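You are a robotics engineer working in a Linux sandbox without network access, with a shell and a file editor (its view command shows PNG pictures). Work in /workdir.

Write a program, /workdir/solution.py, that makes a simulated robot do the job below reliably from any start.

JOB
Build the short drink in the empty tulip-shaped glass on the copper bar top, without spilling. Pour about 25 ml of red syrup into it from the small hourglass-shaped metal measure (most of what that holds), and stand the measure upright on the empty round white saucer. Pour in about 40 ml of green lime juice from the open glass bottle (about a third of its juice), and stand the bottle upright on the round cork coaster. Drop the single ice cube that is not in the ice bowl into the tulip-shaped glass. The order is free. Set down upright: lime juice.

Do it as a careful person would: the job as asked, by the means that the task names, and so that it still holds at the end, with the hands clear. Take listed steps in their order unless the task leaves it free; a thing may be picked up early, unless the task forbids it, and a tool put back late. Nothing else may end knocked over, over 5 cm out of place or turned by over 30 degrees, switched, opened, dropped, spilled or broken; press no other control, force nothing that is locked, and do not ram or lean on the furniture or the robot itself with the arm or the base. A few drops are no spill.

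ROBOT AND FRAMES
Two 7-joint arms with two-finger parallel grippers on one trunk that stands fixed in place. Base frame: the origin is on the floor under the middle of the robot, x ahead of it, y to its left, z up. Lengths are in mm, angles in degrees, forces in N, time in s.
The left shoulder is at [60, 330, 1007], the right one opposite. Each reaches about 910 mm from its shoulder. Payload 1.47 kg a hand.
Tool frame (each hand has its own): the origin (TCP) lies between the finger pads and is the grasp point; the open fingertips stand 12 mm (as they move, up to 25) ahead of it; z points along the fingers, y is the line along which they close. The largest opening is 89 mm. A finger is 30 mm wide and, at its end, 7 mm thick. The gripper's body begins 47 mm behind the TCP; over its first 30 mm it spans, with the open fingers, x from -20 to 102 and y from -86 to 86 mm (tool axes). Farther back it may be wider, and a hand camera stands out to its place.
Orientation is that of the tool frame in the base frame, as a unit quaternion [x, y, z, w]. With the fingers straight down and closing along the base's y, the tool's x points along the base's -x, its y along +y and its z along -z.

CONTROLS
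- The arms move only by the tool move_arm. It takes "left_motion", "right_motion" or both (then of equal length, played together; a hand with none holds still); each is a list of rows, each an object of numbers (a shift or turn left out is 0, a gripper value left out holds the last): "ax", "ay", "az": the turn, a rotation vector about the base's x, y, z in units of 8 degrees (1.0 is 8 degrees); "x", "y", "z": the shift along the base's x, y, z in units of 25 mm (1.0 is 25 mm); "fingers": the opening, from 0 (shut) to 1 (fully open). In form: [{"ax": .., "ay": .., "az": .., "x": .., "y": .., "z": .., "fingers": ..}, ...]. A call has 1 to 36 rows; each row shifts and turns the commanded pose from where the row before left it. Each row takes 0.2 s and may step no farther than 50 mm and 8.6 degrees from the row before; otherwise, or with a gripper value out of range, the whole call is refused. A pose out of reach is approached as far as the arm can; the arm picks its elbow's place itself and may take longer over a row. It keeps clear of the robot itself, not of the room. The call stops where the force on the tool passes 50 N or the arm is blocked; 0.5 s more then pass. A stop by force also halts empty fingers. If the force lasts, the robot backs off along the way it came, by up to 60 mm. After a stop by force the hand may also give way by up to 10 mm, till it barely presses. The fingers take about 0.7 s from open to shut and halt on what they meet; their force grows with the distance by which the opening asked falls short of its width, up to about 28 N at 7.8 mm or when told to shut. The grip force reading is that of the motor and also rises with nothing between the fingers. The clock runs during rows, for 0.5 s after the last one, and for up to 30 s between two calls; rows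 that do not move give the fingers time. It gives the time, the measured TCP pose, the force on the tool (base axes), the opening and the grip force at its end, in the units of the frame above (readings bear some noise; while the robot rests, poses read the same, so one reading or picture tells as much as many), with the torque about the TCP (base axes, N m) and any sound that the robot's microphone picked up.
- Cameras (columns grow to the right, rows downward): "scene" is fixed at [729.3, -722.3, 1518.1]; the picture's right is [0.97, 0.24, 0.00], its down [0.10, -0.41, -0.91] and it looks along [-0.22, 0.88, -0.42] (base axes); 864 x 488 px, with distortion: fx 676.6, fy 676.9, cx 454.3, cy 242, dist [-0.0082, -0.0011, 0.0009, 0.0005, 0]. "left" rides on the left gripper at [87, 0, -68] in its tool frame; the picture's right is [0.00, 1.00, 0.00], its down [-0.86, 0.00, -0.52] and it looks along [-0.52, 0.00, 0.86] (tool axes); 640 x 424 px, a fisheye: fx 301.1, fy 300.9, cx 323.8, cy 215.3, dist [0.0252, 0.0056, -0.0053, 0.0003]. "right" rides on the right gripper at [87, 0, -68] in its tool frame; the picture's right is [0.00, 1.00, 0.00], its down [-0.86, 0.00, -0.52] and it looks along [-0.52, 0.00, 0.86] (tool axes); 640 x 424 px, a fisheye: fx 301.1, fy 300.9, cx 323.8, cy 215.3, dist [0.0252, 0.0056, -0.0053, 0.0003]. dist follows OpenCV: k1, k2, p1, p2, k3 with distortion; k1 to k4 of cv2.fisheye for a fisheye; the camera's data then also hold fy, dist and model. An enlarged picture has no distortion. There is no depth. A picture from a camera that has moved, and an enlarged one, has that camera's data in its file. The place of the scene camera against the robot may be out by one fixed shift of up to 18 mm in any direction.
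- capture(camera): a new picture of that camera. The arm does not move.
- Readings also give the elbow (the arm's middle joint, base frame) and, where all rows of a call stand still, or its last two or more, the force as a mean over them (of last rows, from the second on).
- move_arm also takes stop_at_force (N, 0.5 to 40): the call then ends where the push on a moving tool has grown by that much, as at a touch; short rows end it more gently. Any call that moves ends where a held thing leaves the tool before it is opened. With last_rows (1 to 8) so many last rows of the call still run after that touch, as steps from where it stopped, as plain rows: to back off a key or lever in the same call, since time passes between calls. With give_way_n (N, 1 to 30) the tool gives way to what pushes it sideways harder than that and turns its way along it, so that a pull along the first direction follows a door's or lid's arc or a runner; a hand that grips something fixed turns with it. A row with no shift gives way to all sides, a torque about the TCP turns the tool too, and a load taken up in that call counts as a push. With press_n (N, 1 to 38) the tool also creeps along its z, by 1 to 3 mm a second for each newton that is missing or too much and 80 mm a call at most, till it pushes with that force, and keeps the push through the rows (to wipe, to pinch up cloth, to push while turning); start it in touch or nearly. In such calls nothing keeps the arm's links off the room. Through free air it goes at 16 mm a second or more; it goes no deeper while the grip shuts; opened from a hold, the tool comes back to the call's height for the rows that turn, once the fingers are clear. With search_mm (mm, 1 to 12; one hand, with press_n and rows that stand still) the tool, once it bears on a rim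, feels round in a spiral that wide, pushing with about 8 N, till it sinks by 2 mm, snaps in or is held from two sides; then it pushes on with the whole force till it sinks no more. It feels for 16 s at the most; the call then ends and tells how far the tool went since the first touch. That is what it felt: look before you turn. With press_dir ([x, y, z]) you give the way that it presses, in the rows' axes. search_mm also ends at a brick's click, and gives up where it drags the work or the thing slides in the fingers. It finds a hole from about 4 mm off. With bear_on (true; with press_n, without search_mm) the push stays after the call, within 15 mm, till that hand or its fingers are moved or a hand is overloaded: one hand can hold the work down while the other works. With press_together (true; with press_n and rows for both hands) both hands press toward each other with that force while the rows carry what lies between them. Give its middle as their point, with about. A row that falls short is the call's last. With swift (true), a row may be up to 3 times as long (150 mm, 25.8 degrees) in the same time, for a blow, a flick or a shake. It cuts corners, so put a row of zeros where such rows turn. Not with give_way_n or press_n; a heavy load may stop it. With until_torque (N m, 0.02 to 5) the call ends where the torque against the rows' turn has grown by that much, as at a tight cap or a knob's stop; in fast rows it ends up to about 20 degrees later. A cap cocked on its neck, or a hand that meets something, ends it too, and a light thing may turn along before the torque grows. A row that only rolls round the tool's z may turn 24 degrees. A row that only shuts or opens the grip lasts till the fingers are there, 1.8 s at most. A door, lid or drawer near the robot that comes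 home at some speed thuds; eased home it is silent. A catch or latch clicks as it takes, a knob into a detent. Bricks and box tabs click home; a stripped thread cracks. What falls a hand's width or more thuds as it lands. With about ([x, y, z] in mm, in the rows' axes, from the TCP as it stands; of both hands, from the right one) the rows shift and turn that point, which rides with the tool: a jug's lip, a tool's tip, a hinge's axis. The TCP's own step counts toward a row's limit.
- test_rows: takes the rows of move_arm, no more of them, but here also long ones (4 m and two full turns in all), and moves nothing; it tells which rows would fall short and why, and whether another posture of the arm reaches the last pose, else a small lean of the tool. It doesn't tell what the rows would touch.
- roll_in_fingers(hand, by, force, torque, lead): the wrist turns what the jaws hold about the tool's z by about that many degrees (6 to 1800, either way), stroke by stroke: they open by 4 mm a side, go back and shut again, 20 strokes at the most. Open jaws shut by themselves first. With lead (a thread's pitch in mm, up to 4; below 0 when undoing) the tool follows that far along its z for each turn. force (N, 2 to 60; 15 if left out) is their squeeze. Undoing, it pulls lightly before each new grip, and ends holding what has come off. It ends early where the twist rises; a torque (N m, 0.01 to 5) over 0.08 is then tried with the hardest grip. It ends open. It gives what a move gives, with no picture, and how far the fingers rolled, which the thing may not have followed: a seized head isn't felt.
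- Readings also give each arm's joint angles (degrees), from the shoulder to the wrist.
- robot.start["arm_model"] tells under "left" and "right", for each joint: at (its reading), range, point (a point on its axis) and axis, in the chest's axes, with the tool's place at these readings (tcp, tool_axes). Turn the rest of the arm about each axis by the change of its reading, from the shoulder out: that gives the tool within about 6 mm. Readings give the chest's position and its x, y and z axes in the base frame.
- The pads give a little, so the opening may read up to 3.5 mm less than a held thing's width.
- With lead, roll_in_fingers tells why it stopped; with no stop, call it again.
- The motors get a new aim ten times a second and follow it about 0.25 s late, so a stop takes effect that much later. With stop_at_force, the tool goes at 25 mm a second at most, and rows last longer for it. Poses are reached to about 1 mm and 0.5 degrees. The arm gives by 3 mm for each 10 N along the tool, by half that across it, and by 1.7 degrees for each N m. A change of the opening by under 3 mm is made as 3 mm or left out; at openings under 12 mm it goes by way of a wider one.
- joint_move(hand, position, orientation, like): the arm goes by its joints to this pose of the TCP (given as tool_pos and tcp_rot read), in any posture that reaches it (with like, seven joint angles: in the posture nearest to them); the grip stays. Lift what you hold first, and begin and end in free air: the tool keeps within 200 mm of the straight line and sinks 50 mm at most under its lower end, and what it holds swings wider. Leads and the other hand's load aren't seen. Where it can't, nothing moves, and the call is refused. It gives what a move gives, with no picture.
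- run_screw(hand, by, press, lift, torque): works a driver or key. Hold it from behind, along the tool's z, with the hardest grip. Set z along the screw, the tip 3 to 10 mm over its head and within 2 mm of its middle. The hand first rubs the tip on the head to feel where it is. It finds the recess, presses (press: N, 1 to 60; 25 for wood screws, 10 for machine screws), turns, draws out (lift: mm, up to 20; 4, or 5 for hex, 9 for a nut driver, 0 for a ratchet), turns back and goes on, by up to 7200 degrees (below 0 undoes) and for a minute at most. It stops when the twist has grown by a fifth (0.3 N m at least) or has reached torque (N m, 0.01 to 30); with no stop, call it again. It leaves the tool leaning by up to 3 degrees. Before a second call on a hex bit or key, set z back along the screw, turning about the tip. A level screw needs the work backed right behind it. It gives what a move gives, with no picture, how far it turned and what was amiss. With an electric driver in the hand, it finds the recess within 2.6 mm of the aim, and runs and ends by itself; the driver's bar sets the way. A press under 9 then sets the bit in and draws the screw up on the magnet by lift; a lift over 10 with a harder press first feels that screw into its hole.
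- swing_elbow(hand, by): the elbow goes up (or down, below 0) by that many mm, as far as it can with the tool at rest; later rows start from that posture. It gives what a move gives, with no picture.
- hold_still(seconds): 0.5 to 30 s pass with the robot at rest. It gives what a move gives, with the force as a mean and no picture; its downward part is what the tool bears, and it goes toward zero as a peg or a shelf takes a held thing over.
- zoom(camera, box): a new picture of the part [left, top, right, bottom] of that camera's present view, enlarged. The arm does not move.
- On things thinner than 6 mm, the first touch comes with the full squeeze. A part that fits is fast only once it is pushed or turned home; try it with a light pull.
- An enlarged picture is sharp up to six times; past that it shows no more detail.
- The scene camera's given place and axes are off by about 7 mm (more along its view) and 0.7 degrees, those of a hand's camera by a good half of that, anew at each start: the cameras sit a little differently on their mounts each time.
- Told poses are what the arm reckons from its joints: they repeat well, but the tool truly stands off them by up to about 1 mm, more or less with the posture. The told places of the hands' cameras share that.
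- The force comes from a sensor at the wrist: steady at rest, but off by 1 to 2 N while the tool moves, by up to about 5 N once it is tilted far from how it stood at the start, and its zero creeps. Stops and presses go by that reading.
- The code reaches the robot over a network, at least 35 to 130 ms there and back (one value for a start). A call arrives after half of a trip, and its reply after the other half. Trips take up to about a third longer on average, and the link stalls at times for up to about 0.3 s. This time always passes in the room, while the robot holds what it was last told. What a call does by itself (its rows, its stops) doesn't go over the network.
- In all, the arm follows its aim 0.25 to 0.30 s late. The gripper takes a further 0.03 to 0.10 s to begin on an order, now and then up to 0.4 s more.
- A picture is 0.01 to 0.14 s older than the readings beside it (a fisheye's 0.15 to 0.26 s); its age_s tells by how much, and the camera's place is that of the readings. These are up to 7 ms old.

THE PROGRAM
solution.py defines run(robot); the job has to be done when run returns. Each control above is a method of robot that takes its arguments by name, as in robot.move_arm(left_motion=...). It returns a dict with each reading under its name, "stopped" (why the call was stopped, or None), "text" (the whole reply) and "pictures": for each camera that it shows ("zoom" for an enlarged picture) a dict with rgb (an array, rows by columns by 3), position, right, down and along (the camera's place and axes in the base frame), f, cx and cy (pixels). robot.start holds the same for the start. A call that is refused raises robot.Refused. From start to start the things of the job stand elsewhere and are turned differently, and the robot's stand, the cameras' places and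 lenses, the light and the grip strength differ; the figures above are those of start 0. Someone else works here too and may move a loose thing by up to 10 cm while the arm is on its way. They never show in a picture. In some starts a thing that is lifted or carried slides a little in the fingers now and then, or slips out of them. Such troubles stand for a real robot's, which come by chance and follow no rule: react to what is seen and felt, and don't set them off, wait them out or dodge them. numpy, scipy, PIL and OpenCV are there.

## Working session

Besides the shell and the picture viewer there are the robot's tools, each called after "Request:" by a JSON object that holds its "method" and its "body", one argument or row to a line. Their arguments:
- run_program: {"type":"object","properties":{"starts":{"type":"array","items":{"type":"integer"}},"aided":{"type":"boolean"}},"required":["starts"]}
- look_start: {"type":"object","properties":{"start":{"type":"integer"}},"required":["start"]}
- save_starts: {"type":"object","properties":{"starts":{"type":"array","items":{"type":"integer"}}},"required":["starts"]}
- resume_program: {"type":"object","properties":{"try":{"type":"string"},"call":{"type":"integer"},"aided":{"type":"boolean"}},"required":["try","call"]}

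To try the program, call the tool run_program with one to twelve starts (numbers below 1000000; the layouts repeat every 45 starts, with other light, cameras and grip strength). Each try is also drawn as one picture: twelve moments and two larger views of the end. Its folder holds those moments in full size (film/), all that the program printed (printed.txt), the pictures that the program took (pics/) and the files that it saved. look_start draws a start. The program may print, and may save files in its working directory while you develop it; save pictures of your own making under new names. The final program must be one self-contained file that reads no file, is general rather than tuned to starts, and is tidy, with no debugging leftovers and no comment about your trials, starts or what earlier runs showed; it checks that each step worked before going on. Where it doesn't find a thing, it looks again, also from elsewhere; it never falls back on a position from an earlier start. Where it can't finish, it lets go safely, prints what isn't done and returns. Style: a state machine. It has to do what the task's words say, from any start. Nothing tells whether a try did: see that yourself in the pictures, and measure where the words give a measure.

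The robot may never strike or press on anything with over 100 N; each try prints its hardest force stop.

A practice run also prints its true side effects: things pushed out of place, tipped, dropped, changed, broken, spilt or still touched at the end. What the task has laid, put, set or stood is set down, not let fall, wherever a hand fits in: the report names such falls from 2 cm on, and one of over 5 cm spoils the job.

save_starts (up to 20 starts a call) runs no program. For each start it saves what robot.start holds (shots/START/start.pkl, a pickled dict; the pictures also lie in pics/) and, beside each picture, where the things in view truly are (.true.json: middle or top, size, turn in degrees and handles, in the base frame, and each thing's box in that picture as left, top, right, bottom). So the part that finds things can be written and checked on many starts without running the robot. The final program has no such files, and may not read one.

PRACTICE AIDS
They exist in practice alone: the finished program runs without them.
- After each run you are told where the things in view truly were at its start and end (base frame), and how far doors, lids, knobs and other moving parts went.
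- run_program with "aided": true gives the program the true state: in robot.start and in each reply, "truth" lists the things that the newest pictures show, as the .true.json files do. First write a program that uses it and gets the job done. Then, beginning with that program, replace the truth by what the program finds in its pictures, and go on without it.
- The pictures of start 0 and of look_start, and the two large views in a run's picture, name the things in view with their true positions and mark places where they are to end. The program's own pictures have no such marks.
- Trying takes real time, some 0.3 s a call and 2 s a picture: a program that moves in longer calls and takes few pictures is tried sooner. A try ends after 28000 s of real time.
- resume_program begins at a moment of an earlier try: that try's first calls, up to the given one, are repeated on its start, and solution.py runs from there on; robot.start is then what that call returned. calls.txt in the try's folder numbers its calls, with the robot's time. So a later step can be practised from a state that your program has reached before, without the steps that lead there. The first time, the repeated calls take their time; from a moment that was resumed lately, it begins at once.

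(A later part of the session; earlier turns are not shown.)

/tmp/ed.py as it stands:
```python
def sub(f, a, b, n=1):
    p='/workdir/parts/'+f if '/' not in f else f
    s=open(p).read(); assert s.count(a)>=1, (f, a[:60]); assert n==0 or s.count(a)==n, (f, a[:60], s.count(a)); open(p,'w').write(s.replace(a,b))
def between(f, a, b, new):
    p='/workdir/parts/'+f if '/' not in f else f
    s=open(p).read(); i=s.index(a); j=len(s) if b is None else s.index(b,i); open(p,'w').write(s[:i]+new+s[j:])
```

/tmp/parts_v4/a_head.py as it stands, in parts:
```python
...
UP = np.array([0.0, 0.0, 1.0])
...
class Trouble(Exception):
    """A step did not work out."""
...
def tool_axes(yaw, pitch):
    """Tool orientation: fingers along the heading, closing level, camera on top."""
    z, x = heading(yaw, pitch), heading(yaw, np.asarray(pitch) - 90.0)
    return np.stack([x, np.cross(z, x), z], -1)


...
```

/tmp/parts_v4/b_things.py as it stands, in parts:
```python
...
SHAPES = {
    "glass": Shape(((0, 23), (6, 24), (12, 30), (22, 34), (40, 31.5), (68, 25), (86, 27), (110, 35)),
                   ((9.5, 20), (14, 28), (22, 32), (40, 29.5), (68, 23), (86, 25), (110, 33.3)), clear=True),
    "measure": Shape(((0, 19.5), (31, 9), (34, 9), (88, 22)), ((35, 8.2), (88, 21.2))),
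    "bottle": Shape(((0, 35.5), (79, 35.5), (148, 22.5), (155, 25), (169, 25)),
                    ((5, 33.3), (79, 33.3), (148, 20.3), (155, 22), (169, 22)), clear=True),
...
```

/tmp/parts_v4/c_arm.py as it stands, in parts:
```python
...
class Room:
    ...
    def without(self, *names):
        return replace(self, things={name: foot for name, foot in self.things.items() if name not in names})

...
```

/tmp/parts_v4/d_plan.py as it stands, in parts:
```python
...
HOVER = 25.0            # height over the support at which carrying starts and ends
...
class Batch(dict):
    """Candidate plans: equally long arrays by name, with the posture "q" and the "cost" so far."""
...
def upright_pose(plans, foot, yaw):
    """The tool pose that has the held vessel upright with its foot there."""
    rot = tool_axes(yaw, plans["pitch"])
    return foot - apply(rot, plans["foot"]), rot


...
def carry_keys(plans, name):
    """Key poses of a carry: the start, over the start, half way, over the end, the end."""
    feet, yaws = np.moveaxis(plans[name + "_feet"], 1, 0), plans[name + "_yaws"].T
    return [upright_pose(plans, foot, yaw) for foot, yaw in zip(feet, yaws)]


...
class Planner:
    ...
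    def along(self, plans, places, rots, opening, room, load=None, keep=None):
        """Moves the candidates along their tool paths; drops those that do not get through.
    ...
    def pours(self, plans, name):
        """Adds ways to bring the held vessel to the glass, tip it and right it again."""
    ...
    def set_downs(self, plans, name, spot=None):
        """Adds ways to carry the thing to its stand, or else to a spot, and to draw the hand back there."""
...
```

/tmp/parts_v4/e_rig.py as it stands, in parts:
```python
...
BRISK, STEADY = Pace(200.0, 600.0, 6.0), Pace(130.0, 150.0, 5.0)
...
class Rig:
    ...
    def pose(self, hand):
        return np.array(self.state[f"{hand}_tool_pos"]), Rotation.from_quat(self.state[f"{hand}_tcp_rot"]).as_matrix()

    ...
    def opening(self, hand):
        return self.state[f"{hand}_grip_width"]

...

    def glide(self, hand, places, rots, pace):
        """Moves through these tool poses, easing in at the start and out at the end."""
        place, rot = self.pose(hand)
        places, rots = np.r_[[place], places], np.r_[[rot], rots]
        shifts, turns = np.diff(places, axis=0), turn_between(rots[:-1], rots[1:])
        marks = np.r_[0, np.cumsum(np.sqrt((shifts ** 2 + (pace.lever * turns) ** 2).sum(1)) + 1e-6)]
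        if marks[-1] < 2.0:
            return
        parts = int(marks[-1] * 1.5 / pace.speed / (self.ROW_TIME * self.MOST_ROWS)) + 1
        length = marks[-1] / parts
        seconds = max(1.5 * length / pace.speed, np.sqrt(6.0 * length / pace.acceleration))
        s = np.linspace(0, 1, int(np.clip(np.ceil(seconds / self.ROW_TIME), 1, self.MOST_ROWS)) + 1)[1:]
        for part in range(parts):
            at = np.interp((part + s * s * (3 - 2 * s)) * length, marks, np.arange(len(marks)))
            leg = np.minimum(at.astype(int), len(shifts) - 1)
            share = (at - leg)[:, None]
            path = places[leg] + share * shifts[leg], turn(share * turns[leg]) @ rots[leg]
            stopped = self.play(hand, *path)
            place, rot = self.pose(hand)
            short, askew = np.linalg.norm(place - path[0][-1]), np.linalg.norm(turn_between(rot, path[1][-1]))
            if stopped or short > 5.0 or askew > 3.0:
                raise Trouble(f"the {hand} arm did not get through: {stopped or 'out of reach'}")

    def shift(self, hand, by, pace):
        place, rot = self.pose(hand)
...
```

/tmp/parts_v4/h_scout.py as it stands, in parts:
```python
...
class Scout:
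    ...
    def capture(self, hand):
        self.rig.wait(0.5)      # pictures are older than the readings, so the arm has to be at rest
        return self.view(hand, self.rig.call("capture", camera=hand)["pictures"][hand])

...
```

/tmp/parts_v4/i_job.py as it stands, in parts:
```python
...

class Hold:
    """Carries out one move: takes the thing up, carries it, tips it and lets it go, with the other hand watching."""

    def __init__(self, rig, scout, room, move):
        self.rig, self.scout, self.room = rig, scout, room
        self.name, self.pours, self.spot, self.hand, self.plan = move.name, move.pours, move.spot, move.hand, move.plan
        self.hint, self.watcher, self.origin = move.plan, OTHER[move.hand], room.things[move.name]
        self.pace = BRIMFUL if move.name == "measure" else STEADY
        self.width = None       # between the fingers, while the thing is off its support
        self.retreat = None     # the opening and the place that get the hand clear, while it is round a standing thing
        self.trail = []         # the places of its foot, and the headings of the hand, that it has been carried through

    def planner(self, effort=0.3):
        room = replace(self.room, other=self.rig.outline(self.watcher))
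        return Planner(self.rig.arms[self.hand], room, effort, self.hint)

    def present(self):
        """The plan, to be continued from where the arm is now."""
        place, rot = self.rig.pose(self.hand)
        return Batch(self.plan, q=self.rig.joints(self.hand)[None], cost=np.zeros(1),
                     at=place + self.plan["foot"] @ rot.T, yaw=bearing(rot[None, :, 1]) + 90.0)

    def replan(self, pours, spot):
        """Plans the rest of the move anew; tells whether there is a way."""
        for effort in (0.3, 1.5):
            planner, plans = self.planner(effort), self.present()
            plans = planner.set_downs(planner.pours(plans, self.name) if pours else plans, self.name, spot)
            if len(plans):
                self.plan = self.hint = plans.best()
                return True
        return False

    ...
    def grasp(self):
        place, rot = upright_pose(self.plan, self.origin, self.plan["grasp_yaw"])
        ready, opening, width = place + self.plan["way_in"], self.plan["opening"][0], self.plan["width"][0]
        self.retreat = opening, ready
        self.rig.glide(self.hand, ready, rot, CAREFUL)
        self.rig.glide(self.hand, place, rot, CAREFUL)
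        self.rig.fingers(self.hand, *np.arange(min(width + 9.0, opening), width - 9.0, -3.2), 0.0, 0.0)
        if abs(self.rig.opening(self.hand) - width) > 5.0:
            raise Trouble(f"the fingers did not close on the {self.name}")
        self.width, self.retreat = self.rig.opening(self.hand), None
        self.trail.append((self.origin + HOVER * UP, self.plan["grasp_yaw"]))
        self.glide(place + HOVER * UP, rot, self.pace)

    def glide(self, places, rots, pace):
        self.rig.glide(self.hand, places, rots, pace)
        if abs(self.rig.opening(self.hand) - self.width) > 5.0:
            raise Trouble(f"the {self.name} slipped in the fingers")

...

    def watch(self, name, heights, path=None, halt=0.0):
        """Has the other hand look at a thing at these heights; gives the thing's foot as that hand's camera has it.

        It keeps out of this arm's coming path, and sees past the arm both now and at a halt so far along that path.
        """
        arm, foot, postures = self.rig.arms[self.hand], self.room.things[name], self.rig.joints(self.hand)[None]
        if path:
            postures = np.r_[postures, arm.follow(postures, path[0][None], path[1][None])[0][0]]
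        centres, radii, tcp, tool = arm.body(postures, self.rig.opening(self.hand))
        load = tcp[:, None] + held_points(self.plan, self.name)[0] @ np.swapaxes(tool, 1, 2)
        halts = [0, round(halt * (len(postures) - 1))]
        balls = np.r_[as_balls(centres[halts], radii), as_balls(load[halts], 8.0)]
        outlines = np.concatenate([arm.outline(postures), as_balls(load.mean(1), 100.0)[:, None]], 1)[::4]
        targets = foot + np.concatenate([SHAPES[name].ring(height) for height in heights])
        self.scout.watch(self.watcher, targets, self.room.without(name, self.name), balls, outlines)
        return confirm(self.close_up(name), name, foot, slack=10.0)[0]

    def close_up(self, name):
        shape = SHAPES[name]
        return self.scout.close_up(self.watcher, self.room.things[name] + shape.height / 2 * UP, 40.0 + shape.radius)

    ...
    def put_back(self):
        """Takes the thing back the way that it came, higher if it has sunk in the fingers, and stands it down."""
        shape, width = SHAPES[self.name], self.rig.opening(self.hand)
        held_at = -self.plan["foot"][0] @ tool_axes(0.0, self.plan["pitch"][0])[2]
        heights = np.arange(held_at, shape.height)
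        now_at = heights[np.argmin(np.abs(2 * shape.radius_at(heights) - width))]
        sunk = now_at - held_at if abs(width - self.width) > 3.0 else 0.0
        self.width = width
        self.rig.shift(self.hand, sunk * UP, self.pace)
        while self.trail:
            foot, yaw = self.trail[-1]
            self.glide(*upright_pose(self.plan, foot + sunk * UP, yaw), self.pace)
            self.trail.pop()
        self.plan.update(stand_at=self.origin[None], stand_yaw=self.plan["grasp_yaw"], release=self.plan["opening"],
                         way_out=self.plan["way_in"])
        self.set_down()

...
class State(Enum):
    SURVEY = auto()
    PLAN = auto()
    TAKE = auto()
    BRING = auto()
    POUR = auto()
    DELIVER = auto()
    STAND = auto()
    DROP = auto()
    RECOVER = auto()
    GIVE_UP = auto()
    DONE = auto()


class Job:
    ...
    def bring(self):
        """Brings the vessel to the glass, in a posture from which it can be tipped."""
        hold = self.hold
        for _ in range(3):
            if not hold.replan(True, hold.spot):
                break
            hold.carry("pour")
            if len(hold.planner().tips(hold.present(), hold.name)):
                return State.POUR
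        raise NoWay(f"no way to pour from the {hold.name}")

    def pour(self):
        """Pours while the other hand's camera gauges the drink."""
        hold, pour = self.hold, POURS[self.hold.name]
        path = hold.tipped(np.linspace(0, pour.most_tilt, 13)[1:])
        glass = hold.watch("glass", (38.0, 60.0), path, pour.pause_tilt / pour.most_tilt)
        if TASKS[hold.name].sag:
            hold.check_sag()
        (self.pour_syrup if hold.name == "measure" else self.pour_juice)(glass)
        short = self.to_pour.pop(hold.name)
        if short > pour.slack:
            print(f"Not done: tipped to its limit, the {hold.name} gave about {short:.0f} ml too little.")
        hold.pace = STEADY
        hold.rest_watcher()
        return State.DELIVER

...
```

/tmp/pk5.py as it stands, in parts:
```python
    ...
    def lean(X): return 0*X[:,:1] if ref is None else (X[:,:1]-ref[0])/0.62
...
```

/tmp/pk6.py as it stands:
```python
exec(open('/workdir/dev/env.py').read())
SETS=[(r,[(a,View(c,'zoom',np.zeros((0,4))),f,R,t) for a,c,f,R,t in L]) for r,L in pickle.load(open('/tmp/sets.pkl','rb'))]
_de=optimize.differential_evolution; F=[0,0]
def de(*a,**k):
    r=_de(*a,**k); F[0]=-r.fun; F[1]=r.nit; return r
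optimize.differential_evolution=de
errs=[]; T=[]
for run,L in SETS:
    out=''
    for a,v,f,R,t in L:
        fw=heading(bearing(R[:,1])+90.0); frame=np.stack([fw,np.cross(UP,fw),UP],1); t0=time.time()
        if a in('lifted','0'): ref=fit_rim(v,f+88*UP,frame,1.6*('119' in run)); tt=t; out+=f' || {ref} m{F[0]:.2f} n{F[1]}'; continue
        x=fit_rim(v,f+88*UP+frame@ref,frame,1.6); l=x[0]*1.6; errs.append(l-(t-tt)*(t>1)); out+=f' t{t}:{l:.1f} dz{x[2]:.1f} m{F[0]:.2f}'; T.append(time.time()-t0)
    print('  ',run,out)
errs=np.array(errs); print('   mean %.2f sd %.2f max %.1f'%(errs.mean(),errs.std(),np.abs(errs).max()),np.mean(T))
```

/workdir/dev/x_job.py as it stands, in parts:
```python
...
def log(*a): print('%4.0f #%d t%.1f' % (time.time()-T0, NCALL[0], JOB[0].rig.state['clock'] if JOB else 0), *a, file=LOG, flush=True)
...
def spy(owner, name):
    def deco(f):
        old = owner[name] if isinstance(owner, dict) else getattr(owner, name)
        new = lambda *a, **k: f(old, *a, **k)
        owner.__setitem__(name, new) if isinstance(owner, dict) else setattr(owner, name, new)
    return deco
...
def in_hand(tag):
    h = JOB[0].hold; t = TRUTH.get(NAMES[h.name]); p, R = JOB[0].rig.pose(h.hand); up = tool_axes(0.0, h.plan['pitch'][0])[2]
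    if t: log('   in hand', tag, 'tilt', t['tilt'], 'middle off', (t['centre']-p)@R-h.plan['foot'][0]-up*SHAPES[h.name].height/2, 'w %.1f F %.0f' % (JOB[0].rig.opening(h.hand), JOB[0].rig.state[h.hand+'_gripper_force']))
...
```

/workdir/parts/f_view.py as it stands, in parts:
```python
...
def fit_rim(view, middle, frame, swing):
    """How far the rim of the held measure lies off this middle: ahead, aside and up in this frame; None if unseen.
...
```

```bash
cd /workdir && export OMP_NUM_THREADS=1 OPENBLAS_NUM_THREADS=1 && python3 - <<'E'
exec(open('/tmp/ed.py').read())
between('f_view.py','    fit = optimize.differential_evolution','    return fit.x if','''    fit = optimize.differential_evolution(misfit, [(-6, 12), (-5, 5), (-9, 5)], strategy="rand1bin", maxiter=50,
                                          popsize=60, polish=False, seed=0, vectorized=True, updating="deferred")
''')
E
python3 /tmp/pk6.py
```

```text
   066_start119  || [ 7.   1.2 -7.8] m0.43 n45
   066_start120  || [ 0.7 -2.3 -0.8] m0.48 n42
   066_start121  || [-0.5 -0.1  0. ] m0.46 n41
   066_start125  || [-0.3 -0.7 -0.9] m0.45 n40
   066_start126  || [ 0.6  0.5 -1.4] m0.44 n40
   066_start127  || [ 0.7 -1.4 -1.7] m0.46 n40
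   066_start128  || [-0.5 -2.4 -1. ] m0.45 n38
   066_start129  || [ 0.7 -2.5 -2.4] m0.47 n36
   066_start130  || [ 1.  -0.4 -1.6] m0.53 n40
   070_start164  || [-2.   0.7 -0.9] m0.48 n44 t0:-1.2 dz-0.6 m0.37
   071_start165  || [ 1.5 -1.7 -0.7] m0.43 n45 t0:0.2 dz0.1 m0.38 || [ 1.5 -2.2 -0.3] m0.43 n45 t0:0.6 dz0.1 m0.45 || [ 0.9 -2.6  0.8] m0.44 n44 t1:0.4 dz-0.5 m0.41 || [ 0.8 -1.4  0.4] m0.46 n42 t0:-0.2 dz-0.8 m0.42 || [ 1.3 -1.8 -0.5] m0.49 n42 t0:0.6 dz0.2 m0.45 || [ 0.6 -2.  -0.7] m0.43 n47 t0:-0.3 dz0.5 m0.48
   071_start166  || [ 0.5 -0.3 -2.3] m0.44 n48 t0:-0.3 dz-0.5 m0.47
   071_start167  || [-0.5 -0.6 -1.4] m0.42 n50 t0:-1.3 dz-0.4 m0.39
   071_start168  || [ 1.1 -1.1 -1.8] m0.47 n39 t3:3.3 dz-2.6 m0.43
   071_start169  || [ 0.3 -1.7 -0.4] m0.46 n39 t0:0.5 dz0.3 m0.42
   071_start170  || [ 1.   1.5 -1.2] m0.42 n44 t0:-1.5 dz0.7 m0.41
   071_start171  || [-1.4 -2.8  0. ] m0.46 n43 t1:0.1 dz-0.5 m0.41
   071_start172  || [ 0.6 -1.2 -0.8] m0.44 n41 t0:-2.2 dz-2.2 m0.44
   081  || [ 3.9 -1.8 -3.5] m0.50 n45 t0:0.0 dz-0.1 m0.51 t0:-0.0 dz-0.2 m0.50 t0:-0.1 dz-0.3 m0.51 t3:2.7 dz-2.6 m0.50 t2:1.7 dz-2.6 m0.50 t2:2.3 dz-2.6 m0.51 t6:5.2 dz-2.6 m0.48 t6:6.2 dz-2.4 m0.49 t8:8.1 dz-2.5 m0.48
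   082  || [ 3.9 -1.8 -3.5] m0.50 n42 t0:0.1 dz-0.1 m0.46 t2:1.9 dz-2.7 m0.50 t1:1.0 dz-2.7 m0.50 t4:4.3 dz-2.8 m0.48 t4:4.3 dz-2.7 m0.47 t4:4.3 dz-2.8 m0.49 t9:8.8 dz-2.7 m0.47 t9:8.6 dz-2.6 m0.47 t9:8.7 dz-2.6 m0.48
   083  || [ 3.9 -1.8 -3.5] m0.50 n45 t0:0.1 dz-0.2 m0.50 t0:0.1 dz-0.1 m0.52 t3:2.8 dz-2.7 m0.46 t6:5.4 dz-2.6 m0.50 t6:5.6 dz-2.5 m0.53 t6:5.6 dz-2.6 m0.51 t6:5.6 dz-2.6 m0.47 t8:7.7 dz-2.5 m0.48 t8:7.8 dz-2.5 m0.48
   mean -0.13 sd 0.63 max 2.2 0.24838221363905
```

```bash
cd /workdir && export OMP_NUM_THREADS=1 OPENBLAS_NUM_THREADS=1 && cat > /tmp/e6.py <<'E'
exec(open('/tmp/ed.py').read())
sub('f_view.py','[(-6, 12), (-5, 5), (-9, 5)]','[(-6, 12), (-6, 6), (-9, 5)]')
sub('e_rig.py','''    def glide(self, hand, places, rots, pace):
        """Moves through these tool poses, easing in at the start and out at the end."""
''','''    def glide(self, hand, places, rots, pace, halt=None):
        """Moves through these tool poses, easing in and out; gives False if `halt`, asked before each call, ends it."""
''')
sub('e_rig.py','''        if marks[-1] < 2.0:
            return
''','''        if marks[-1] < 2.0:
            return True
''')
sub('e_rig.py','''        for part in range(parts):
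''','''        for part in range(parts):
            if halt and halt():
                return False
''')
sub('e_rig.py','''{stopped or 'out of reach'}")
''','''{stopped or 'out of reach'}")
        return True
''')
sub('i_job.py','''class Hold:
    """Carries out one move: takes the thing up, carries it, tips it and lets it go, with the other hand watching."""

''','''class Hold:
    """Carries out one move: takes the thing up, carries it, tips it and lets it go, with the other hand watching."""

    SWING = 1.6         # degrees that a measure held by the waist leans for each mm that its rim comes ahead
    MOST_LEAN = 1.5     # that a brimful measure is left with

''')
sub('i_job.py','''that it has been carried through

''','''that it has been carried through
        self.rim = None         # the middle of the measure's rim in the tool frame, while it is watched for a lean
        self.slid = None        # how far that was last seen to have moved: ahead, aside and up
        self.as_taken = {}      # the part of the plan that a lean has changed, as it was before

''')
sub('i_job.py','''    def replan(self, pours, spot):
        """Plans the rest of the move anew; tells whether there is a way."""
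        for effort in (0.3, 1.5):
            planner, plans = self.planner(effort), self.present()
            plans = planner.set_downs(planner.pours(plans, self.name) if pours else plans, self.name, spot)
''','''    def in_hand(self):
        """The tool's axes in those of the upright thing (ahead, aside, up), and the height of the TCP on the thing."""
        axes = tool_axes(0.0, self.plan["pitch"][0])
        return axes, -self.plan["foot"][0] @ axes[2]

    def replan(self, pours, spot):
        """Plans the rest of the move anew, or just the pour if the thing leans; tells whether there is a way."""
        for effort in (0.3, 1.5):
            planner, plans = self.planner(effort), self.present()
            plans = planner.pours(plans, self.name) if pours else plans
            plans = plans if self.as_taken else planner.set_downs(plans, self.name, spot)
''')
sub('i_job.py','''        self.trail.append((self.origin + HOVER * UP, self.plan["grasp_yaw"]))
''','''        self.trail.append((self.origin + HOVER * UP, self.plan["grasp_yaw"]))
        if self.pours and self.name == "measure":
            self.mark_rim()
''')
between('i_job.py','    def glide(self, places, rots, pace):','    def watch(self, name','''    def glide(self, places, rots, pace, halt=None):
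        through = self.rig.glide(self.hand, places, rots, pace, halt)
        if abs(self.rig.opening(self.hand) - self.width) > 5.0:
            raise Trouble(f"the {self.name} slipped in the fingers")
        return through

    def carry(self, step):
        """Carries the thing along a planned way, coming to rest at each corner; gives False if a lean ends that."""
        places, rots = (np.concatenate(part) for part in zip(*carry_keys(self.plan, step)))
        for leg in (slice(1, 2), slice(2, 4), slice(4, 5)):
            if not self.glide(places[leg], rots[leg], self.pace, self.leans):
                return False
            self.trail += zip(self.plan[step + "_feet"][0, leg], self.plan[step + "_yaws"].T[leg])
        return True

    def see_rim(self, rim, swing):
        """How far the hand's own camera shows the rim of the measure off this place in the tool frame."""
        place, rot = self.rig.pose(self.hand)
        middle = place + rot @ rim
        return fit_rim(self.scout.close_up(self.hand, middle, 40.0), middle, rot @ self.in_hand()[0].T, swing)

    def mark_rim(self):
        """Notes where the rim of the standing measure lies in the hand, if it is held so low that it may lean."""
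        (axes, held_at), height = self.in_hand(), SHAPES[self.name].height
        rim = self.plan["foot"][0] + height * axes[2]
        if held_at < 0.6 * height and (off := self.see_rim(rim, 0.0)) is not None:
            self.rim = rim + off @ axes

    def leans(self):
        self.slid = None if self.rim is None else self.see_rim(self.rim, self.SWING)
        return self.slid is not None and self.SWING * self.slid[0] > self.MOST_LEAN

    def straighten(self):
        """Turns the hand so that the measure is upright again, unless there is no way to pour from such a hold."""
        plan, axes, plans = self.plan, self.in_hand()[0], self.present()
        pitch, slid = plan["pitch"] - self.SWING * self.slid[0], self.slid @ axes
        foot = plan["foot"] + slid + SHAPES[self.name].height * (axes[2] - tool_axes(0.0, pitch)[:, 2])
        self.trail.append((plans["at"][0], plans["yaw"][0]))
        self.as_taken = self.as_taken or {"pitch": plan["pitch"], "foot": plan["foot"]}
        self.plan, self.rim = Batch(plan, pitch=pitch, foot=foot), self.rim + slid
        if not self.replan(True, self.spot):
            self.plan, self.rim = plan, None
            return
        plans, planner = self.present(), self.planner()
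        place, rot = upright_pose(plans, plans["at"], plans["yaw"])
        if len(planner.along(plans, place[:, None], rot[:, None], plans["width"], planner.room.without(self.name))):
            self.glide(place, rot, self.pace)

    def disregard_lean(self):
        """Goes back to the hold as it was taken, as a flatter one leaves the hand no room over the bar top."""
        self.plan.update(self.as_taken)
        self.rim, self.as_taken = None, {}

''')
sub('i_job.py','''        shape, width = SHAPES[self.name], self.rig.opening(self.hand)
        held_at = -self.plan["foot"][0] @ tool_axes(0.0, self.plan["pitch"][0])[2]
''','''        self.disregard_lean()
        shape, width, held_at = SHAPES[self.name], self.rig.opening(self.hand), self.in_hand()[1]
''')
sub('i_job.py','''    BRING = auto()
''','''    BRING = auto()
    STRAIGHTEN = auto()
''')
sub('i_job.py','''            hold.carry("pour")
''','''            if not hold.carry("pour"):
                return State.STRAIGHTEN
''')
sub('i_job.py','''    def pour(self):
''','''    def straighten(self):
        self.hold.straighten()
        return State.BRING

    def pour(self):
''')
sub('i_job.py','''        hold.pace = STEADY
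''','''        hold.pace = STEADY
        hold.disregard_lean()
''')
E
python3 /tmp/e6.py && awk 'length>120' parts/*.py; python3 dev/build.py; python3 /tmp/unused.py; cat > dev/x_rim.py <<'E'
@spy(Hold, 'see_rim')
def _(old, self, rim, swing):
    r = old(self, rim, swing); t = TRUTH.get('spirit measure')
    log('   rim', r, 'lean %.1f' % (swing*r[0] if r is not None else 0), 'true tilt', t and t['tilt'], 'pitch %.1f w %.1f' % (self.plan['pitch'][0], self.rig.opening(self.hand))); return r
@spy(Job, 'pour_syrup')
def _(old, self, glass):
    self.scout.capture(self.hold.hand); in_hand('before'); old(self, glass); self.scout.capture(self.hold.hand); in_hand('poured')
@spy(Job, 'finish')
def _(old, self):
    n = self.hold.name; s = old(self)
    return State.DONE if n == 'measure' and 'measure' not in self.to_stand else s
E
python3 dev/build.py dev/x_job.py dev/x_rim.py
```

```text
2063 lines
never loaded: ['_', '__init__', '__len__', 'bring', 'deliver', 'drop', 'give_up', 'plane']
lines {'standing'}
clutter {'plane'}
undefined: set()
2201 lines
```

Request:
{"method": "run_program", "body": {
  "starts": [195,119,168,185,196,171],
  "aided": true
}}

```text
start 195: the program ran to its end; ended at 258 s after 161 calls; force stops 0; side effects: none; picture: runs/084_start195/film.png
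truly, at the start (base frame, mm): spirit measure middle [612.0, 333.0, 984.0], turned 158.0 degrees; tulip glass middle [559.0, 95.0, 995.0], turned -157.0 degrees; saucer middle [756.0, 224.0, 950.0], turned 150.0 degrees; lime juice bottle middle [403.0, 16.0, 1025.0], turned 136.0 degrees; coaster middle [762.0, 26.0, 943.0], turned -73.0 degrees; ice cube middle [474.0, 114.0, 952.0], turned -111.0 degrees; mint sprig middle [438.0, 390.0, 1106.0], turned 64.0 degrees; nozzle cap middle [525.0, -288.0, 1113.0], turned 90.0 degrees; juice cup middle [472.0, -182.0, 975.0], turned 90.0 degrees; hibiscus syrup bottle middle [525.0, -288.0, 1021.0], turned 90.0 degrees; cocktail strainer middle [418.0, -271.0, 947.0], turned 90.0 degrees; long mocktail middle [438.0, 390.0, 1018.0], turned 90.0 degrees; tin lid middle [666.0, -156.0, 1085.0], turned 118.0 degrees; bottle cap middle [406.0, 516.0, 1106.0], turned 100.0 degrees; nozzle cap middle [489.0, 486.0, 1113.0], turned 90.0 degrees; tea tin middle [666.0, -156.0, 1015.0], turned 118.0 degrees
truly, at the end (base frame, mm): spirit measure middle [756.0, 222.0, 990.0], turned 122.0 degrees; tulip glass middle [559.0, 95.0, 995.0], turned -157.0 degrees; saucer middle [756.0, 224.0, 950.0], turned 150.0 degrees; lime juice bottle middle [403.0, 16.0, 1025.0], turned 136.0 degrees; coaster middle [762.0, 26.0, 943.0], turned -73.0 degrees; ice cube middle [474.0, 114.0, 952.0], turned -111.0 degrees; bottle cap middle [406.0, 516.0, 1106.0], turned 100.0 degrees; nozzle cap middle [489.0, 486.0, 1113.0], turned 90.0 degrees; tea carafe middle [460.0, -660.0, 1065.0], turned 90.0 degrees; tin lid middle [627.0, 485.0, 1085.0], turned 59.0 degrees; steel straw middle [435.0, -780.0, 1043.0], turned 108.0 degrees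; steel straw middle [440.0, -788.0, 1043.0], turned -38.0 degrees; steel straw middle [415.0, -810.0, 1044.0], turned -144.0 degrees; mint sprig middle [438.0, 390.0, 1106.0], turned 64.0 degrees; shaker top middle [450.0, -535.0, 1004.0], turned 90.0 degrees; highball glass middle [630.0, -635.0, 1018.0], turned 90.0 degrees

start 119: the program ran to its end; ended at 253 s after 155 calls; force stops 0; side effects: none; picture: runs/084_start119/film.png
truly, at the start (base frame, mm): spirit measure middle [382.0, 141.0, 984.0], turned -33.0 degrees; tulip glass middle [457.0, -48.0, 995.0], turned 167.0 degrees; saucer middle [715.0, 280.0, 950.0], turned -123.0 degrees; lime juice bottle middle [518.0, 259.0, 1025.0], turned 41.0 degrees; coaster middle [686.0, 10.0, 943.0], turned -66.0 degrees; ice cube middle [503.0, 103.0, 952.0], turned -158.0 degrees; mint sprig middle [438.0, 390.0, 1106.0], turned 64.0 degrees; long mocktail middle [438.0, 390.0, 1018.0], turned 90.0 degrees; bottle cap middle [406.0, 516.0, 1106.0], turned 100.0 degrees; nozzle cap middle [525.0, -288.0, 1113.0], turned 90.0 degrees; nozzle cap middle [489.0, 486.0, 1113.0], turned 90.0 degrees; juice cup middle [472.0, -182.0, 975.0], turned 90.0 degrees; hibiscus syrup bottle middle [525.0, -288.0, 1021.0], turned 90.0 degrees; glass bottle middle [406.0, 516.0, 1025.0], turned 100.0 degrees; cocktail strainer middle [418.0, -271.0, 947.0], turned 90.0 degrees; tea syrup bottle middle [489.0, 486.0, 1021.0], turned 90.0 degrees
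truly, at the end (base frame, mm): spirit measure middle [710.0, 276.0, 990.0], turned -57.0 degrees; tulip glass middle [457.0, -48.0, 995.0], turned 167.0 degrees; saucer middle [715.0, 280.0, 950.0], turned -123.0 degrees; lime juice bottle middle [518.0, 259.0, 1025.0], turned 41.0 degrees; coaster middle [686.0, 10.0, 943.0], turned -66.0 degrees; ice cube middle [503.0, 103.0, 952.0], turned -158.0 degrees; bottle cap middle [406.0, 516.0, 1106.0], turned 100.0 degrees; nozzle cap middle [489.0, 486.0, 1113.0], turned 90.0 degrees; tea carafe middle [460.0, -660.0, 1065.0], turned 90.0 degrees; tin lid middle [627.0, 485.0, 1085.0], turned 59.0 degrees; steel straw middle [435.0, -780.0, 1043.0], turned 108.0 degrees; steel straw middle [440.0, -788.0, 1043.0], turned -38.0 degrees; steel straw middle [415.0, -810.0, 1044.0], turned -144.0 degrees; mint sprig middle [438.0, 390.0, 1106.0], turned 64.0 degrees; shaker top middle [450.0, -535.0, 1004.0], turned 90.0 degrees; highball glass middle [630.0, -635.0, 1018.0], turned 90.0 degrees

start 168: the program ran to its end; ended at 283 s after 169 calls; force stops 0; side effects: none; picture: runs/084_start168/film.png
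truly, at the start (base frame, mm): spirit measure middle [687.0, 257.0, 984.0], turned 101.0 degrees; tulip glass middle [385.0, -42.0, 995.0], turned -4.0 degrees; saucer middle [832.0, 344.0, 950.0], turned 74.0 degrees; lime juice bottle middle [603.0, 130.0, 1025.0], turned 91.0 degrees; coaster middle [643.0, 16.0, 943.0], turned 80.0 degrees; ice cube middle [484.0, 141.0, 952.0], turned -93.0 degrees; nozzle cap middle [525.0, -288.0, 1113.0], turned 90.0 degrees; mint sprig middle [438.0, 390.0, 1106.0], turned 64.0 degrees; juice cup middle [472.0, -182.0, 975.0], turned 90.0 degrees; hibiscus syrup bottle middle [525.0, -288.0, 1021.0], turned 90.0 degrees; cocktail strainer middle [418.0, -271.0, 947.0], turned 90.0 degrees; tin lid middle [666.0, -156.0, 1085.0], turned 118.0 degrees; bottle cap middle [406.0, 516.0, 1106.0], turned 100.0 degrees; long mocktail middle [438.0, 390.0, 1018.0], turned 90.0 degrees; nozzle cap middle [489.0, 486.0, 1113.0], turned 90.0 degrees; tea tin middle [666.0, -156.0, 1015.0], turned 118.0 degrees
truly, at the end (base frame, mm): spirit measure middle [830.0, 343.0, 990.0], turned 110.0 degrees; tulip glass middle [385.0, -42.0, 995.0], turned -4.0 degrees; saucer middle [832.0, 344.0, 950.0], turned 74.0 degrees; lime juice bottle middle [603.0, 130.0, 1025.0], turned 91.0 degrees; coaster middle [643.0, 16.0, 943.0], turned 80.0 degrees; ice cube middle [484.0, 141.0, 952.0], turned -93.0 degrees; bottle cap middle [406.0, 516.0, 1106.0], turned 100.0 degrees; nozzle cap middle [489.0, 486.0, 1113.0], turned 90.0 degrees; tea carafe middle [460.0, -660.0, 1065.0], turned 90.0 degrees; tin lid middle [627.0, 485.0, 1085.0], turned 59.0 degrees; steel straw middle [435.0, -780.0, 1043.0], turned 108.0 degrees; steel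 straw middle [440.0, -788.0, 1043.0], turned -38.0 degrees; steel straw middle [415.0, -810.0, 1044.0], turned -144.0 degrees; mint sprig middle [438.0, 390.0, 1106.0], turned 64.0 degrees; shaker top middle [450.0, -535.0, 1004.0], turned 90.0 degrees; highball glass middle [630.0, -635.0, 1018.0], turned 90.0 degrees

start 185: the program ran to its end; ended at 280 s after 153 calls; force stops 0; side effects: none; picture: runs/084_start185/film.png
truly, at the start (base frame, mm): spirit measure middle [620.0, -82.0, 984.0], turned -73.0 degrees; tulip glass middle [391.0, -484.0, 995.0], turned 21.0 degrees; saucer middle [874.0, -120.0, 950.0], turned -37.0 degrees; lime juice bottle middle [455.0, -184.0, 1025.0], turned 141.0 degrees; coaster middle [679.0, -237.0, 943.0], turned 176.0 degrees; ice cube middle [527.0, -478.0, 952.0], turned -72.0 degrees; bottle cap middle [406.0, 116.0, 1106.0], turned 100.0 degrees; lime middle [495.0, 241.0, 968.0], turned 93.0 degrees; nozzle cap middle [489.0, 86.0, 1113.0], turned 90.0 degrees; glass bottle middle [406.0, 116.0, 1025.0], turned 100.0 degrees; garnish plate middle [531.0, 242.0, 951.0], turned 91.0 degrees; mint sprig middle [438.0, -10.0, 1106.0], turned 64.0 degrees; tea syrup bottle middle [489.0, 86.0, 1021.0], turned 90.0 degrees; ginger slice middle [583.0, 214.0, 947.0], turned 33.0 degrees; ginger slice middle [612.0, 241.0, 947.0], turned 66.0 degrees
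truly, at the end (base frame, mm): spirit measure middle [874.0, -120.0, 990.0], turned -133.0 degrees; tulip glass middle [391.0, -484.0, 995.0], turned 21.0 degrees; saucer middle [874.0, -120.0, 950.0], turned -37.0 degrees; lime juice bottle middle [455.0, -184.0, 1025.0], turned 141.0 degrees; coaster middle [679.0, -237.0, 943.0], turned 176.0 degrees; ice cube middle [527.0, -478.0, 952.0], turned -72.0 degrees; nozzle cap middle [525.0, -688.0, 1113.0], turned 90.0 degrees; tin lid middle [666.0, -556.0, 1085.0], turned 118.0 degrees; hibiscus syrup bottle middle [525.0, -688.0, 1021.0], turned 90.0 degrees; shaker tin middle [515.0, -820.0, 1027.0], turned 90.0 degrees; juice cup middle [472.0, -582.0, 975.0], turned 90.0 degrees; tea tin middle [666.0, -556.0, 1015.0], turned 118.0 degrees; cocktail strainer middle [418.0, -671.0, 947.0], turned 90.0 degrees; cardamom jar middle [665.0, -775.0, 1000.0], turned 90.0 degrees

start 196: the program ran to its end; ended at 242 s after 154 calls; force stops 0; side effects: none; picture: runs/084_start196/film.png
truly, at the start (base frame, mm): spirit measure middle [562.0, 211.0, 984.0], turned -135.0 degrees; tulip glass middle [487.0, -58.0, 995.0], turned -65.0 degrees; saucer middle [866.0, 36.0, 950.0], turned -127.0 degrees; lime juice bottle middle [570.0, 314.0, 1025.0], turned 63.0 degrees; coaster middle [663.0, 102.0, 943.0], turned -105.0 degrees; ice cube middle [567.0, 76.0, 952.0], turned 136.0 degrees; nozzle cap middle [525.0, -288.0, 1113.0], turned 90.0 degrees; juice cup middle [472.0, -182.0, 975.0], turned 90.0 degrees; mint sprig middle [438.0, 390.0, 1106.0], turned 64.0 degrees; hibiscus syrup bottle middle [525.0, -288.0, 1021.0], turned 90.0 degrees; cocktail strainer middle [418.0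, -271.0, 947.0], turned 90.0 degrees; tin lid middle [666.0, -156.0, 1085.0], turned 118.0 degrees; long mocktail middle [438.0, 390.0, 1018.0], turned 90.0 degrees; bottle cap middle [406.0, 516.0, 1106.0], turned 100.0 degrees; nozzle cap middle [489.0, 486.0, 1113.0], turned 90.0 degrees; tea tin middle [666.0, -156.0, 1015.0], turned 118.0 degrees
truly, at the end (base frame, mm): spirit measure middle [868.0, 38.0, 990.0], turned -151.0 degrees; tulip glass middle [487.0, -58.0, 995.0], turned -65.0 degrees; saucer middle [866.0, 36.0, 950.0], turned -127.0 degrees; lime juice bottle middle [570.0, 314.0, 1025.0], turned 63.0 degrees; coaster middle [663.0, 102.0, 943.0], turned -105.0 degrees; ice cube middle [567.0, 76.0, 952.0], turned 136.0 degrees; bottle cap middle [406.0, 516.0, 1106.0], turned 100.0 degrees; nozzle cap middle [489.0, 486.0, 1113.0], turned 90.0 degrees; tea carafe middle [460.0, -660.0, 1065.0], turned 90.0 degrees; tin lid middle [627.0, 485.0, 1085.0], turned 59.0 degrees; steel straw middle [435.0, -780.0, 1043.0], turned 108.0 degrees; steel straw middle [440.0, -788.0, 1043.0], turned -38.0 degrees; steel straw middle [415.0, -810.0, 1044.0], turned -144.0 degrees; mint sprig middle [438.0, 390.0, 1106.0], turned 64.0 degrees; shaker top middle [450.0, -535.0, 1004.0], turned 90.0 degrees; highball glass middle [630.0, -635.0, 1018.0], turned 90.0 degrees

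start 171: the program ran to its end; ended at 272 s after 157 calls; force stops 0; side effects: none; picture: runs/084_start171/film.png
truly, at the start (base frame, mm): spirit measure middle [581.0, 326.0, 984.0], turned 64.0 degrees; tulip glass middle [539.0, 1.0, 995.0], turned 3.0 degrees; saucer middle [808.0, 184.0, 950.0], turned -3.0 degrees; lime juice bottle middle [429.0, 68.0, 1025.0], turned -30.0 degrees; coaster middle [562.0, 189.0, 943.0], turned -90.0 degrees; ice cube middle [482.0, -65.0, 952.0], turned 155.0 degrees; mint sprig middle [438.0, 390.0, 1106.0], turned 64.0 degrees; long mocktail middle [438.0, 390.0, 1018.0], turned 90.0 degrees; bottle cap middle [406.0, 516.0, 1106.0], turned 100.0 degrees; nozzle cap middle [489.0, 486.0, 1113.0], turned 90.0 degrees; nozzle cap middle [525.0, -288.0, 1113.0], turned 90.0 degrees; juice cup middle [472.0, -182.0, 975.0], turned 90.0 degrees; glass bottle middle [406.0, 516.0, 1025.0], turned 100.0 degrees; tea syrup bottle middle [489.0, 486.0, 1021.0], turned 90.0 degrees; hibiscus syrup bottle middle [525.0, -288.0, 1021.0], turned 90.0 degrees; tin lid middle [666.0, -156.0, 1085.0], turned 118.0 degrees
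truly, at the end (base frame, mm): spirit measure middle [794.0, 179.0, 990.0], turned -24.0 degrees; tulip glass middle [539.0, 1.0, 995.0], turned 3.0 degrees; saucer middle [808.0, 184.0, 950.0], turned -3.0 degrees; lime juice bottle middle [429.0, 68.0, 1025.0], turned -30.0 degrees; coaster middle [562.0, 189.0, 943.0], turned -90.0 degrees; ice cube middle [482.0, -65.0, 952.0], turned 155.0 degrees; bottle cap middle [406.0, 516.0, 1106.0], turned 100.0 degrees; nozzle cap middle [489.0, 486.0, 1113.0], turned 90.0 degrees; tea carafe middle [460.0, -660.0, 1065.0], turned 90.0 degrees; tin lid middle [627.0, 485.0, 1085.0], turned 59.0 degrees; steel straw middle [435.0, -780.0, 1043.0], turned 108.0 degrees; mint sprig middle [438.0, 390.0, 1106.0], turned 64.0 degrees; shaker top middle [450.0, -535.0, 1004.0], turned 90.0 degrees; highball glass middle [630.0, -635.0, 1018.0], turned 90.0 degrees; tea syrup bottle middle [489.0, 486.0, 1021.0], turned 90.0 degrees; glass bottle middle [406.0, 516.0, 1025.0], turned 100.0 degrees
```

```bash
cd /workdir && for d in runs/084_*; do echo == $d; grep -E "rim|STRAIGHTEN|TROUBLE|in hand|poured|lowered|confirm measure|drift|plan " $d/log.txt | cut -c1-150; done
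```

```text
== runs/084_start119
 321 #96 t97.1    plan mLP>S w27 p18 c5.8 | bLP>S w71 p17 c6.2 | cL>S w26 p53 c3.8
 341 #102 t136.0    confirm measure match 0.36 off [ 0.1 -0.4] err [-1.5 -0. ]
 349 #105 t141.6    rim [ 0.2  0.5 -0.3] lean 0.0 true tilt 0 pitch 18.2 w 27.2
 361 #107 t146.1    rim [ 0.2  0.1 -0.4] lean 0.3 true tilt 0 pitch 18.2 w 27.2
 380 #109 t155.8    rim [-0.1  0.1 -0.4] lean -0.1 true tilt 0 pitch 18.2 w 27.2
 400 #111 t163.9    rim [-0.  -0.1 -1. ] lean -0.1 true tilt 0 pitch 18.2 w 27.2
 422 #113 t172.0    rim [-0.5  0.3 -0.7] lean -0.9 true tilt 1 pitch 18.2 w 27.2
 445 #115 t180.2    rim [-0.3  0.9 -1.3] lean -0.6 true tilt 0 pitch 18.2 w 27.2
 480 #124 t198.1    in hand before tilt 0 middle off [1.  0.2 0.5] w 27.2 F 27
 505 #130 t206.2    level 0.0 -> 20.0, poured 24.6 ml
 508 #132 t207.5    in hand poured tilt 1 middle off [ 0.8 -0.5  0.3] w 27.2 F 26
 576 #150 t244.8    lowered [-0.5  0.3  4.5]
 583 #154 t250.1    confirm measure match 0.32 off [-5.3 -4. ] err [-1.8  0.8]
== runs/084_start168
 308 #94 t95.8    plan mLP>S w27 p29 c11.0 | bLP>S w71 p23 c6.6 | cL>S w26 p51 c3.8
 332 #103 t136.4    confirm measure match 0.30 off [-0.6 -0.1] err [-3.7 -1.1]
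 340 #106 t142.3    rim [ 0.7 -0.9 -1.6] lean 0.0 true tilt 0 pitch 29.4 w 29.2
 352 #108 t146.9    rim [-0.1  0.3 -0.8] lean -0.2 true tilt 0 pitch 29.4 w 29.2
 373 #110 t156.5    rim [-0.2 -0.  -1. ] lean -0.4 true tilt 1 pitch 29.4 w 29.2
 396 #112 t164.8    rim [-0.2 -0.6  0.3] lean -0.3 true tilt 0 pitch 29.4 w 29.2
 419 #114 t173.0    rim [ 1.3 -1.1 -4.1] lean 2.1 true tilt 3 pitch 29.4 w 26.4
 419 #114 t173.0 STRAIGHTEN measure left width 26.4
 431 #116 t177.4    rim [0.4 0.1 0.6] lean 0.6 true tilt 1 pitch 27.3 w 26.4
 437 #118 t180.5    rim [0.2 0.4 0.4] lean 0.2 true tilt 1 pitch 27.3 w 26.4
 460 #120 t188.7    rim [0.3 0.2 0.6] lean 0.5 true tilt 1 pitch 27.3 w 26.4
 482 #122 t196.9    rim [ 0.8 -0.4  0.6] lean 1.2 true tilt 1 pitch 27.3 w 26.4
 512 #132 t213.2    in hand before tilt 1 middle off [ 2.2 -0.8  2.1] w 26.4 F 26
 537 #138 t221.6    level 0.0 -> 20.0, poured 24.6 ml
 540 #140 t222.9    in hand poured tilt 1 middle off [ 2.2 -0.9  1.9] w 26.4 F 26
 602 #162 t271.6    lowered [-0.1  0.1  4.2]
 609 #166 t277.1    confirm measure match 0.37 off [-2.  -2.1] err [-2.7 -1.3]
== runs/084_start171
 318 #95 t99.2    plan mLP>S w27 p23 c7.7 | bLP>S w71 p15 c5.3 | cL>S w26 p47 c4.2
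 338 #100 t136.7    confirm measure match 0.28 off [1.7 0.7] err [1.9 2. ]
 345 #103 t142.1    rim [-1.2 -2.  -0.7] lean -0.0 true tilt 0 pitch 22.9 w 27.6
 356 #105 t146.7    rim [-0.1 -0.2  0.4] lean -0.1 true tilt 0 pitch 22.9 w 27.6
 375 #107 t155.9    rim [-0.2  0.2 -0.3] lean -0.4 true tilt 0 pitch 22.9 w 27.6
 397 #109 t163.7    rim [-0.1 -0.2 -1. ] lean -0.1 true tilt 0 pitch 22.9 w 27.6
 420 #111 t171.9    rim [ 0.3  0.1 -0.1] lean 0.4 true tilt 0 pitch 22.9 w 27.6
 442 #113 t180.1    rim [ 0.4  0.5 -2.9] lean 0.6 true tilt 1 pitch 22.9 w 25.6
 467 #115 t188.3    rim [ 3.2  0.6 -2.7] lean 5.1 true tilt 5 pitch 22.9 w 25.6
 467 #115 t188.3 STRAIGHTEN measure left width 25.6
 483 #117 t193.8    rim [-0.1  0.1 -0.3] lean -0.1 true tilt 0 pitch 17.8 w 25.6
 505 #119 t202.5    rim [ 0.1  0.4 -0.1] lean 0.2 true tilt 0 pitch 17.8 w 25.6
 540 #127 t218.2    in hand before tilt 4 middle off [-1.1  1.1 -2.4] w 25.3 F 26
 565 #133 t226.4    level 0.0 -> 21.2, poured 28.3 ml
 568 #135 t227.8    in hand poured tilt 4 middle off [-0.8  0.8 -2.2] w 25.3 F 25
 630 #151 t262.2    lowered [-0.  -0.3  5.4]
 638 #155 t267.3    confirm measure match 0.33 off [-12.6  -6.6] err [2.2 0.1]
== runs/084_start185
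 307 #96 t108.5    plan mRP>S w27 p20 c6.6 | bRP>S w71 p17 c5.8 | cR>S w26 p50 c4.0
 326 #101 t146.4    confirm measure match 0.29 off [1.7 0.6] err [ 1.1 -0.9]
 331 #104 t152.1    rim [-1.1 -0.9 -1. ] lean -0.0 true tilt 0 pitch 19.8 w 27.5
 342 #106 t156.8    rim [ 0.  -0.1 -0. ] lean 0.0 true tilt 0 pitch 19.8 w 27.5
 357 #108 t166.7    rim [ 0.3 -0.2 -1. ] lean 0.4 true tilt 0 pitch 19.8 w 27.5
 379 #110 t175.0    rim [-0.1 -0.  -0.6] lean -0.1 true tilt 0 pitch 19.8 w 27.5
 401 #112 t183.3    rim [-0.2 -0.5 -0.4] lean -0.3 true tilt 0 pitch 19.8 w 27.5
 424 #114 t191.7    rim [-0.1 -0.7 -0.5] lean -0.1 true tilt 0 pitch 19.8 w 27.5
 445 #116 t199.9    rim [-0.4 -0.6 -0.3] lean -0.6 true tilt 1 pitch 19.8 w 27.5
 468 #118 t208.5    rim [-0.3 -0.6  0.1] lean -0.5 true tilt 1 pitch 19.8 w 27.5
 492 #126 t221.6    in hand before tilt 1 middle off [-0.4 -0.2  0.2] w 27.5 F 27
 518 #132 t230.4    level 0.0 -> 20.0, poured 24.6 ml
 521 #134 t231.7    in hand poured tilt 1 middle off [-0.1 -0.4  1. ] w 27.5 F 26
 562 #146 t268.6    lowered [0.3 0.9 0.6]
 569 #150 t273.8    confirm measure match 0.45 off [ 0.6 -0.8] err [ 0.3 -1.9]
== runs/084_start195
 319 #97 t101.3    plan mLP>S w27 p32 c9.5 | bLP>S w71 p15 c6.8 | cR>S w26 p46 c3.7
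 339 #102 t138.3    confirm measure match 0.33 off [ 0.7 -0.6] err [ 1.4 -1. ]
 347 #105 t143.8    rim [-0.5 -1.5 -1.1] lean -0.0 true tilt 0 pitch 31.9 w 28.0
 361 #107 t148.4    rim [ 0.2 -0.4 -0.2] lean 0.3 true tilt 0 pitch 31.9 w 28.0
 383 #109 t158.4    rim [0.2 0.  0.3] lean 0.3 true tilt 1 pitch 31.9 w 28.0
 405 #111 t166.6    rim [ 0.7 -0.2  0.6] lean 1.2 true tilt 1 pitch 31.9 w 28.0
 428 #113 t174.7    rim [ 1.1 -0.5  0.4] lean 1.7 true tilt 1 pitch 31.9 w 28.0
 428 #113 t174.7 STRAIGHTEN measure left width 28.0
 438 #115 t178.5    rim [ 0. -0.  0.] lean 0.0 true tilt 2 pitch 30.1 w 28.0
 443 #117 t181.6    rim [ 0.2  0.6 -0.5] lean 0.3 true tilt 2 pitch 30.1 w 28.0
 464 #119 t189.7    rim [-0.7  0.1 -0.3] lean -1.1 true tilt 3 pitch 30.1 w 28.0
 491 #129 t202.0    in hand before tilt 2 middle off [ 0.  -0.3  1.4] w 28.0 F 26
 518 #135 t210.3    level 0.0 -> 19.8, poured 24.0 ml
 521 #137 t211.5    in hand poured tilt 0 middle off [-1.7 -0.6  1.6] w 26.9 F 25
 571 #154 t247.0    lowered [ 0.5 -0.3  3. ]
 578 #158 t252.1    confirm measure match 0.38 off [ 0.4 -2.8] err [ 2.  -0.6]
== runs/084_start196
 322 #94 t96.9    plan mLP>S w27 p19 c7.3 | bLP>S w71 p20 c6.4 | cR>S w26 p48 c3.9
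 342 #100 t135.3    confirm measure match 0.57 off [-1.9 -0.7] err [-3.5  0.1]
 348 #103 t140.1    rim [ 1.4  0.6 -1.8] lean 0.0 true tilt 0 pitch 19.1 w 27.9
 361 #105 t144.7    rim [-0. -0.  0.] lean -0.1 true tilt 0 pitch 19.1 w 27.9
 380 #107 t154.3    rim [-0.1  0.3 -0. ] lean -0.2 true tilt 0 pitch 19.1 w 27.9
 399 #109 t162.5    rim [-0.3 -0.4  0.5] lean -0.4 true tilt 0 pitch 19.1 w 27.9
 420 #111 t170.7    rim [-0.5 -0.8  0.2] lean -0.8 true tilt 0 pitch 19.1 w 27.9
 453 #122 t186.7    in hand before tilt 0 middle off [0.3 0.4 2.3] w 27.9 F 23
 481 #128 t195.3    level 0.0 -> 19.4, poured 22.8 ml
 483 #130 t196.6    in hand poured tilt 0 middle off [0.9 0.6 2.7] w 27.6 F 23
 529 #145 t230.7    lowered [0.2 0.3 0.5]
 536 #149 t236.1    confirm measure match 0.41 off [1.3 1. ] err [-1.5  0.9]
```

```bash
cd /workdir && export OMP_NUM_THREADS=1 OPENBLAS_NUM_THREADS=1 && cat > /tmp/e7.py <<'E'
exec(open('/tmp/ed.py').read())
sub('i_job.py','MOST_LEAN = 1.5 ','MOST_LEAN = 1.8 ')
sub('i_job.py','''    def leans(self):
        self.slid = None if self.rim is None else self.see_rim(self.rim, self.SWING)
''','''    def leans(self):
        """Whether the measure leans; before it can, it has to settle, which lets the fingers close further."""
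        settled = self.rim is not None and self.width - self.rig.opening(self.hand) > 0.8
        self.slid = self.see_rim(self.rim, self.SWING) if settled else None
''')
sub('i_job.py','''self.plan[step + "_yaws"].T[leg])
        return True
''','''self.plan[step + "_yaws"].T[leg])
        return not self.leans()
''')
sub('i_job.py','coming to rest at each corner; gives False if a lean ends that."""','coming to rest at each corner; ends with False once it leans."""')
E
python3 /tmp/e7.py && awk 'length>120' parts/*.py; python3 dev/build.py dev/x_job.py dev/x_rim.py; python3 /tmp/mz2.py 084 a; cat /tmp/mz2.py | head -30
```

```text
2203 lines
import cv2,glob,numpy as np,sys
ims=[]
for d in sorted(glob.glob('/workdir/runs/%s_*'%sys.argv[1]),key=lambda d:int(d.split('start')[1])):
    fs=sorted(glob.glob(d+'/pics/*zoom.png'),key=lambda f:int(f.split('/')[-1].split('_')[0]))
    for k in (0,2):
        im=cv2.resize(cv2.imread(fs[k]),(300,300),interpolation=cv2.INTER_AREA); cv2.putText(im,d.split('start')[1]+(' after' if k else ' before'),(4,16),0,0.6,(255,255,0),2); ims.append(im)
ims+=[np.zeros_like(ims[0])]*(-len(ims)%4)
cv2.imwrite('/workdir/view/%s.png'%(sys.argv[2] if len(sys.argv)>2 else 'a'),np.vstack([np.hstack(ims[i:i+4]) for i in range(0,len(ims),4)]))
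```

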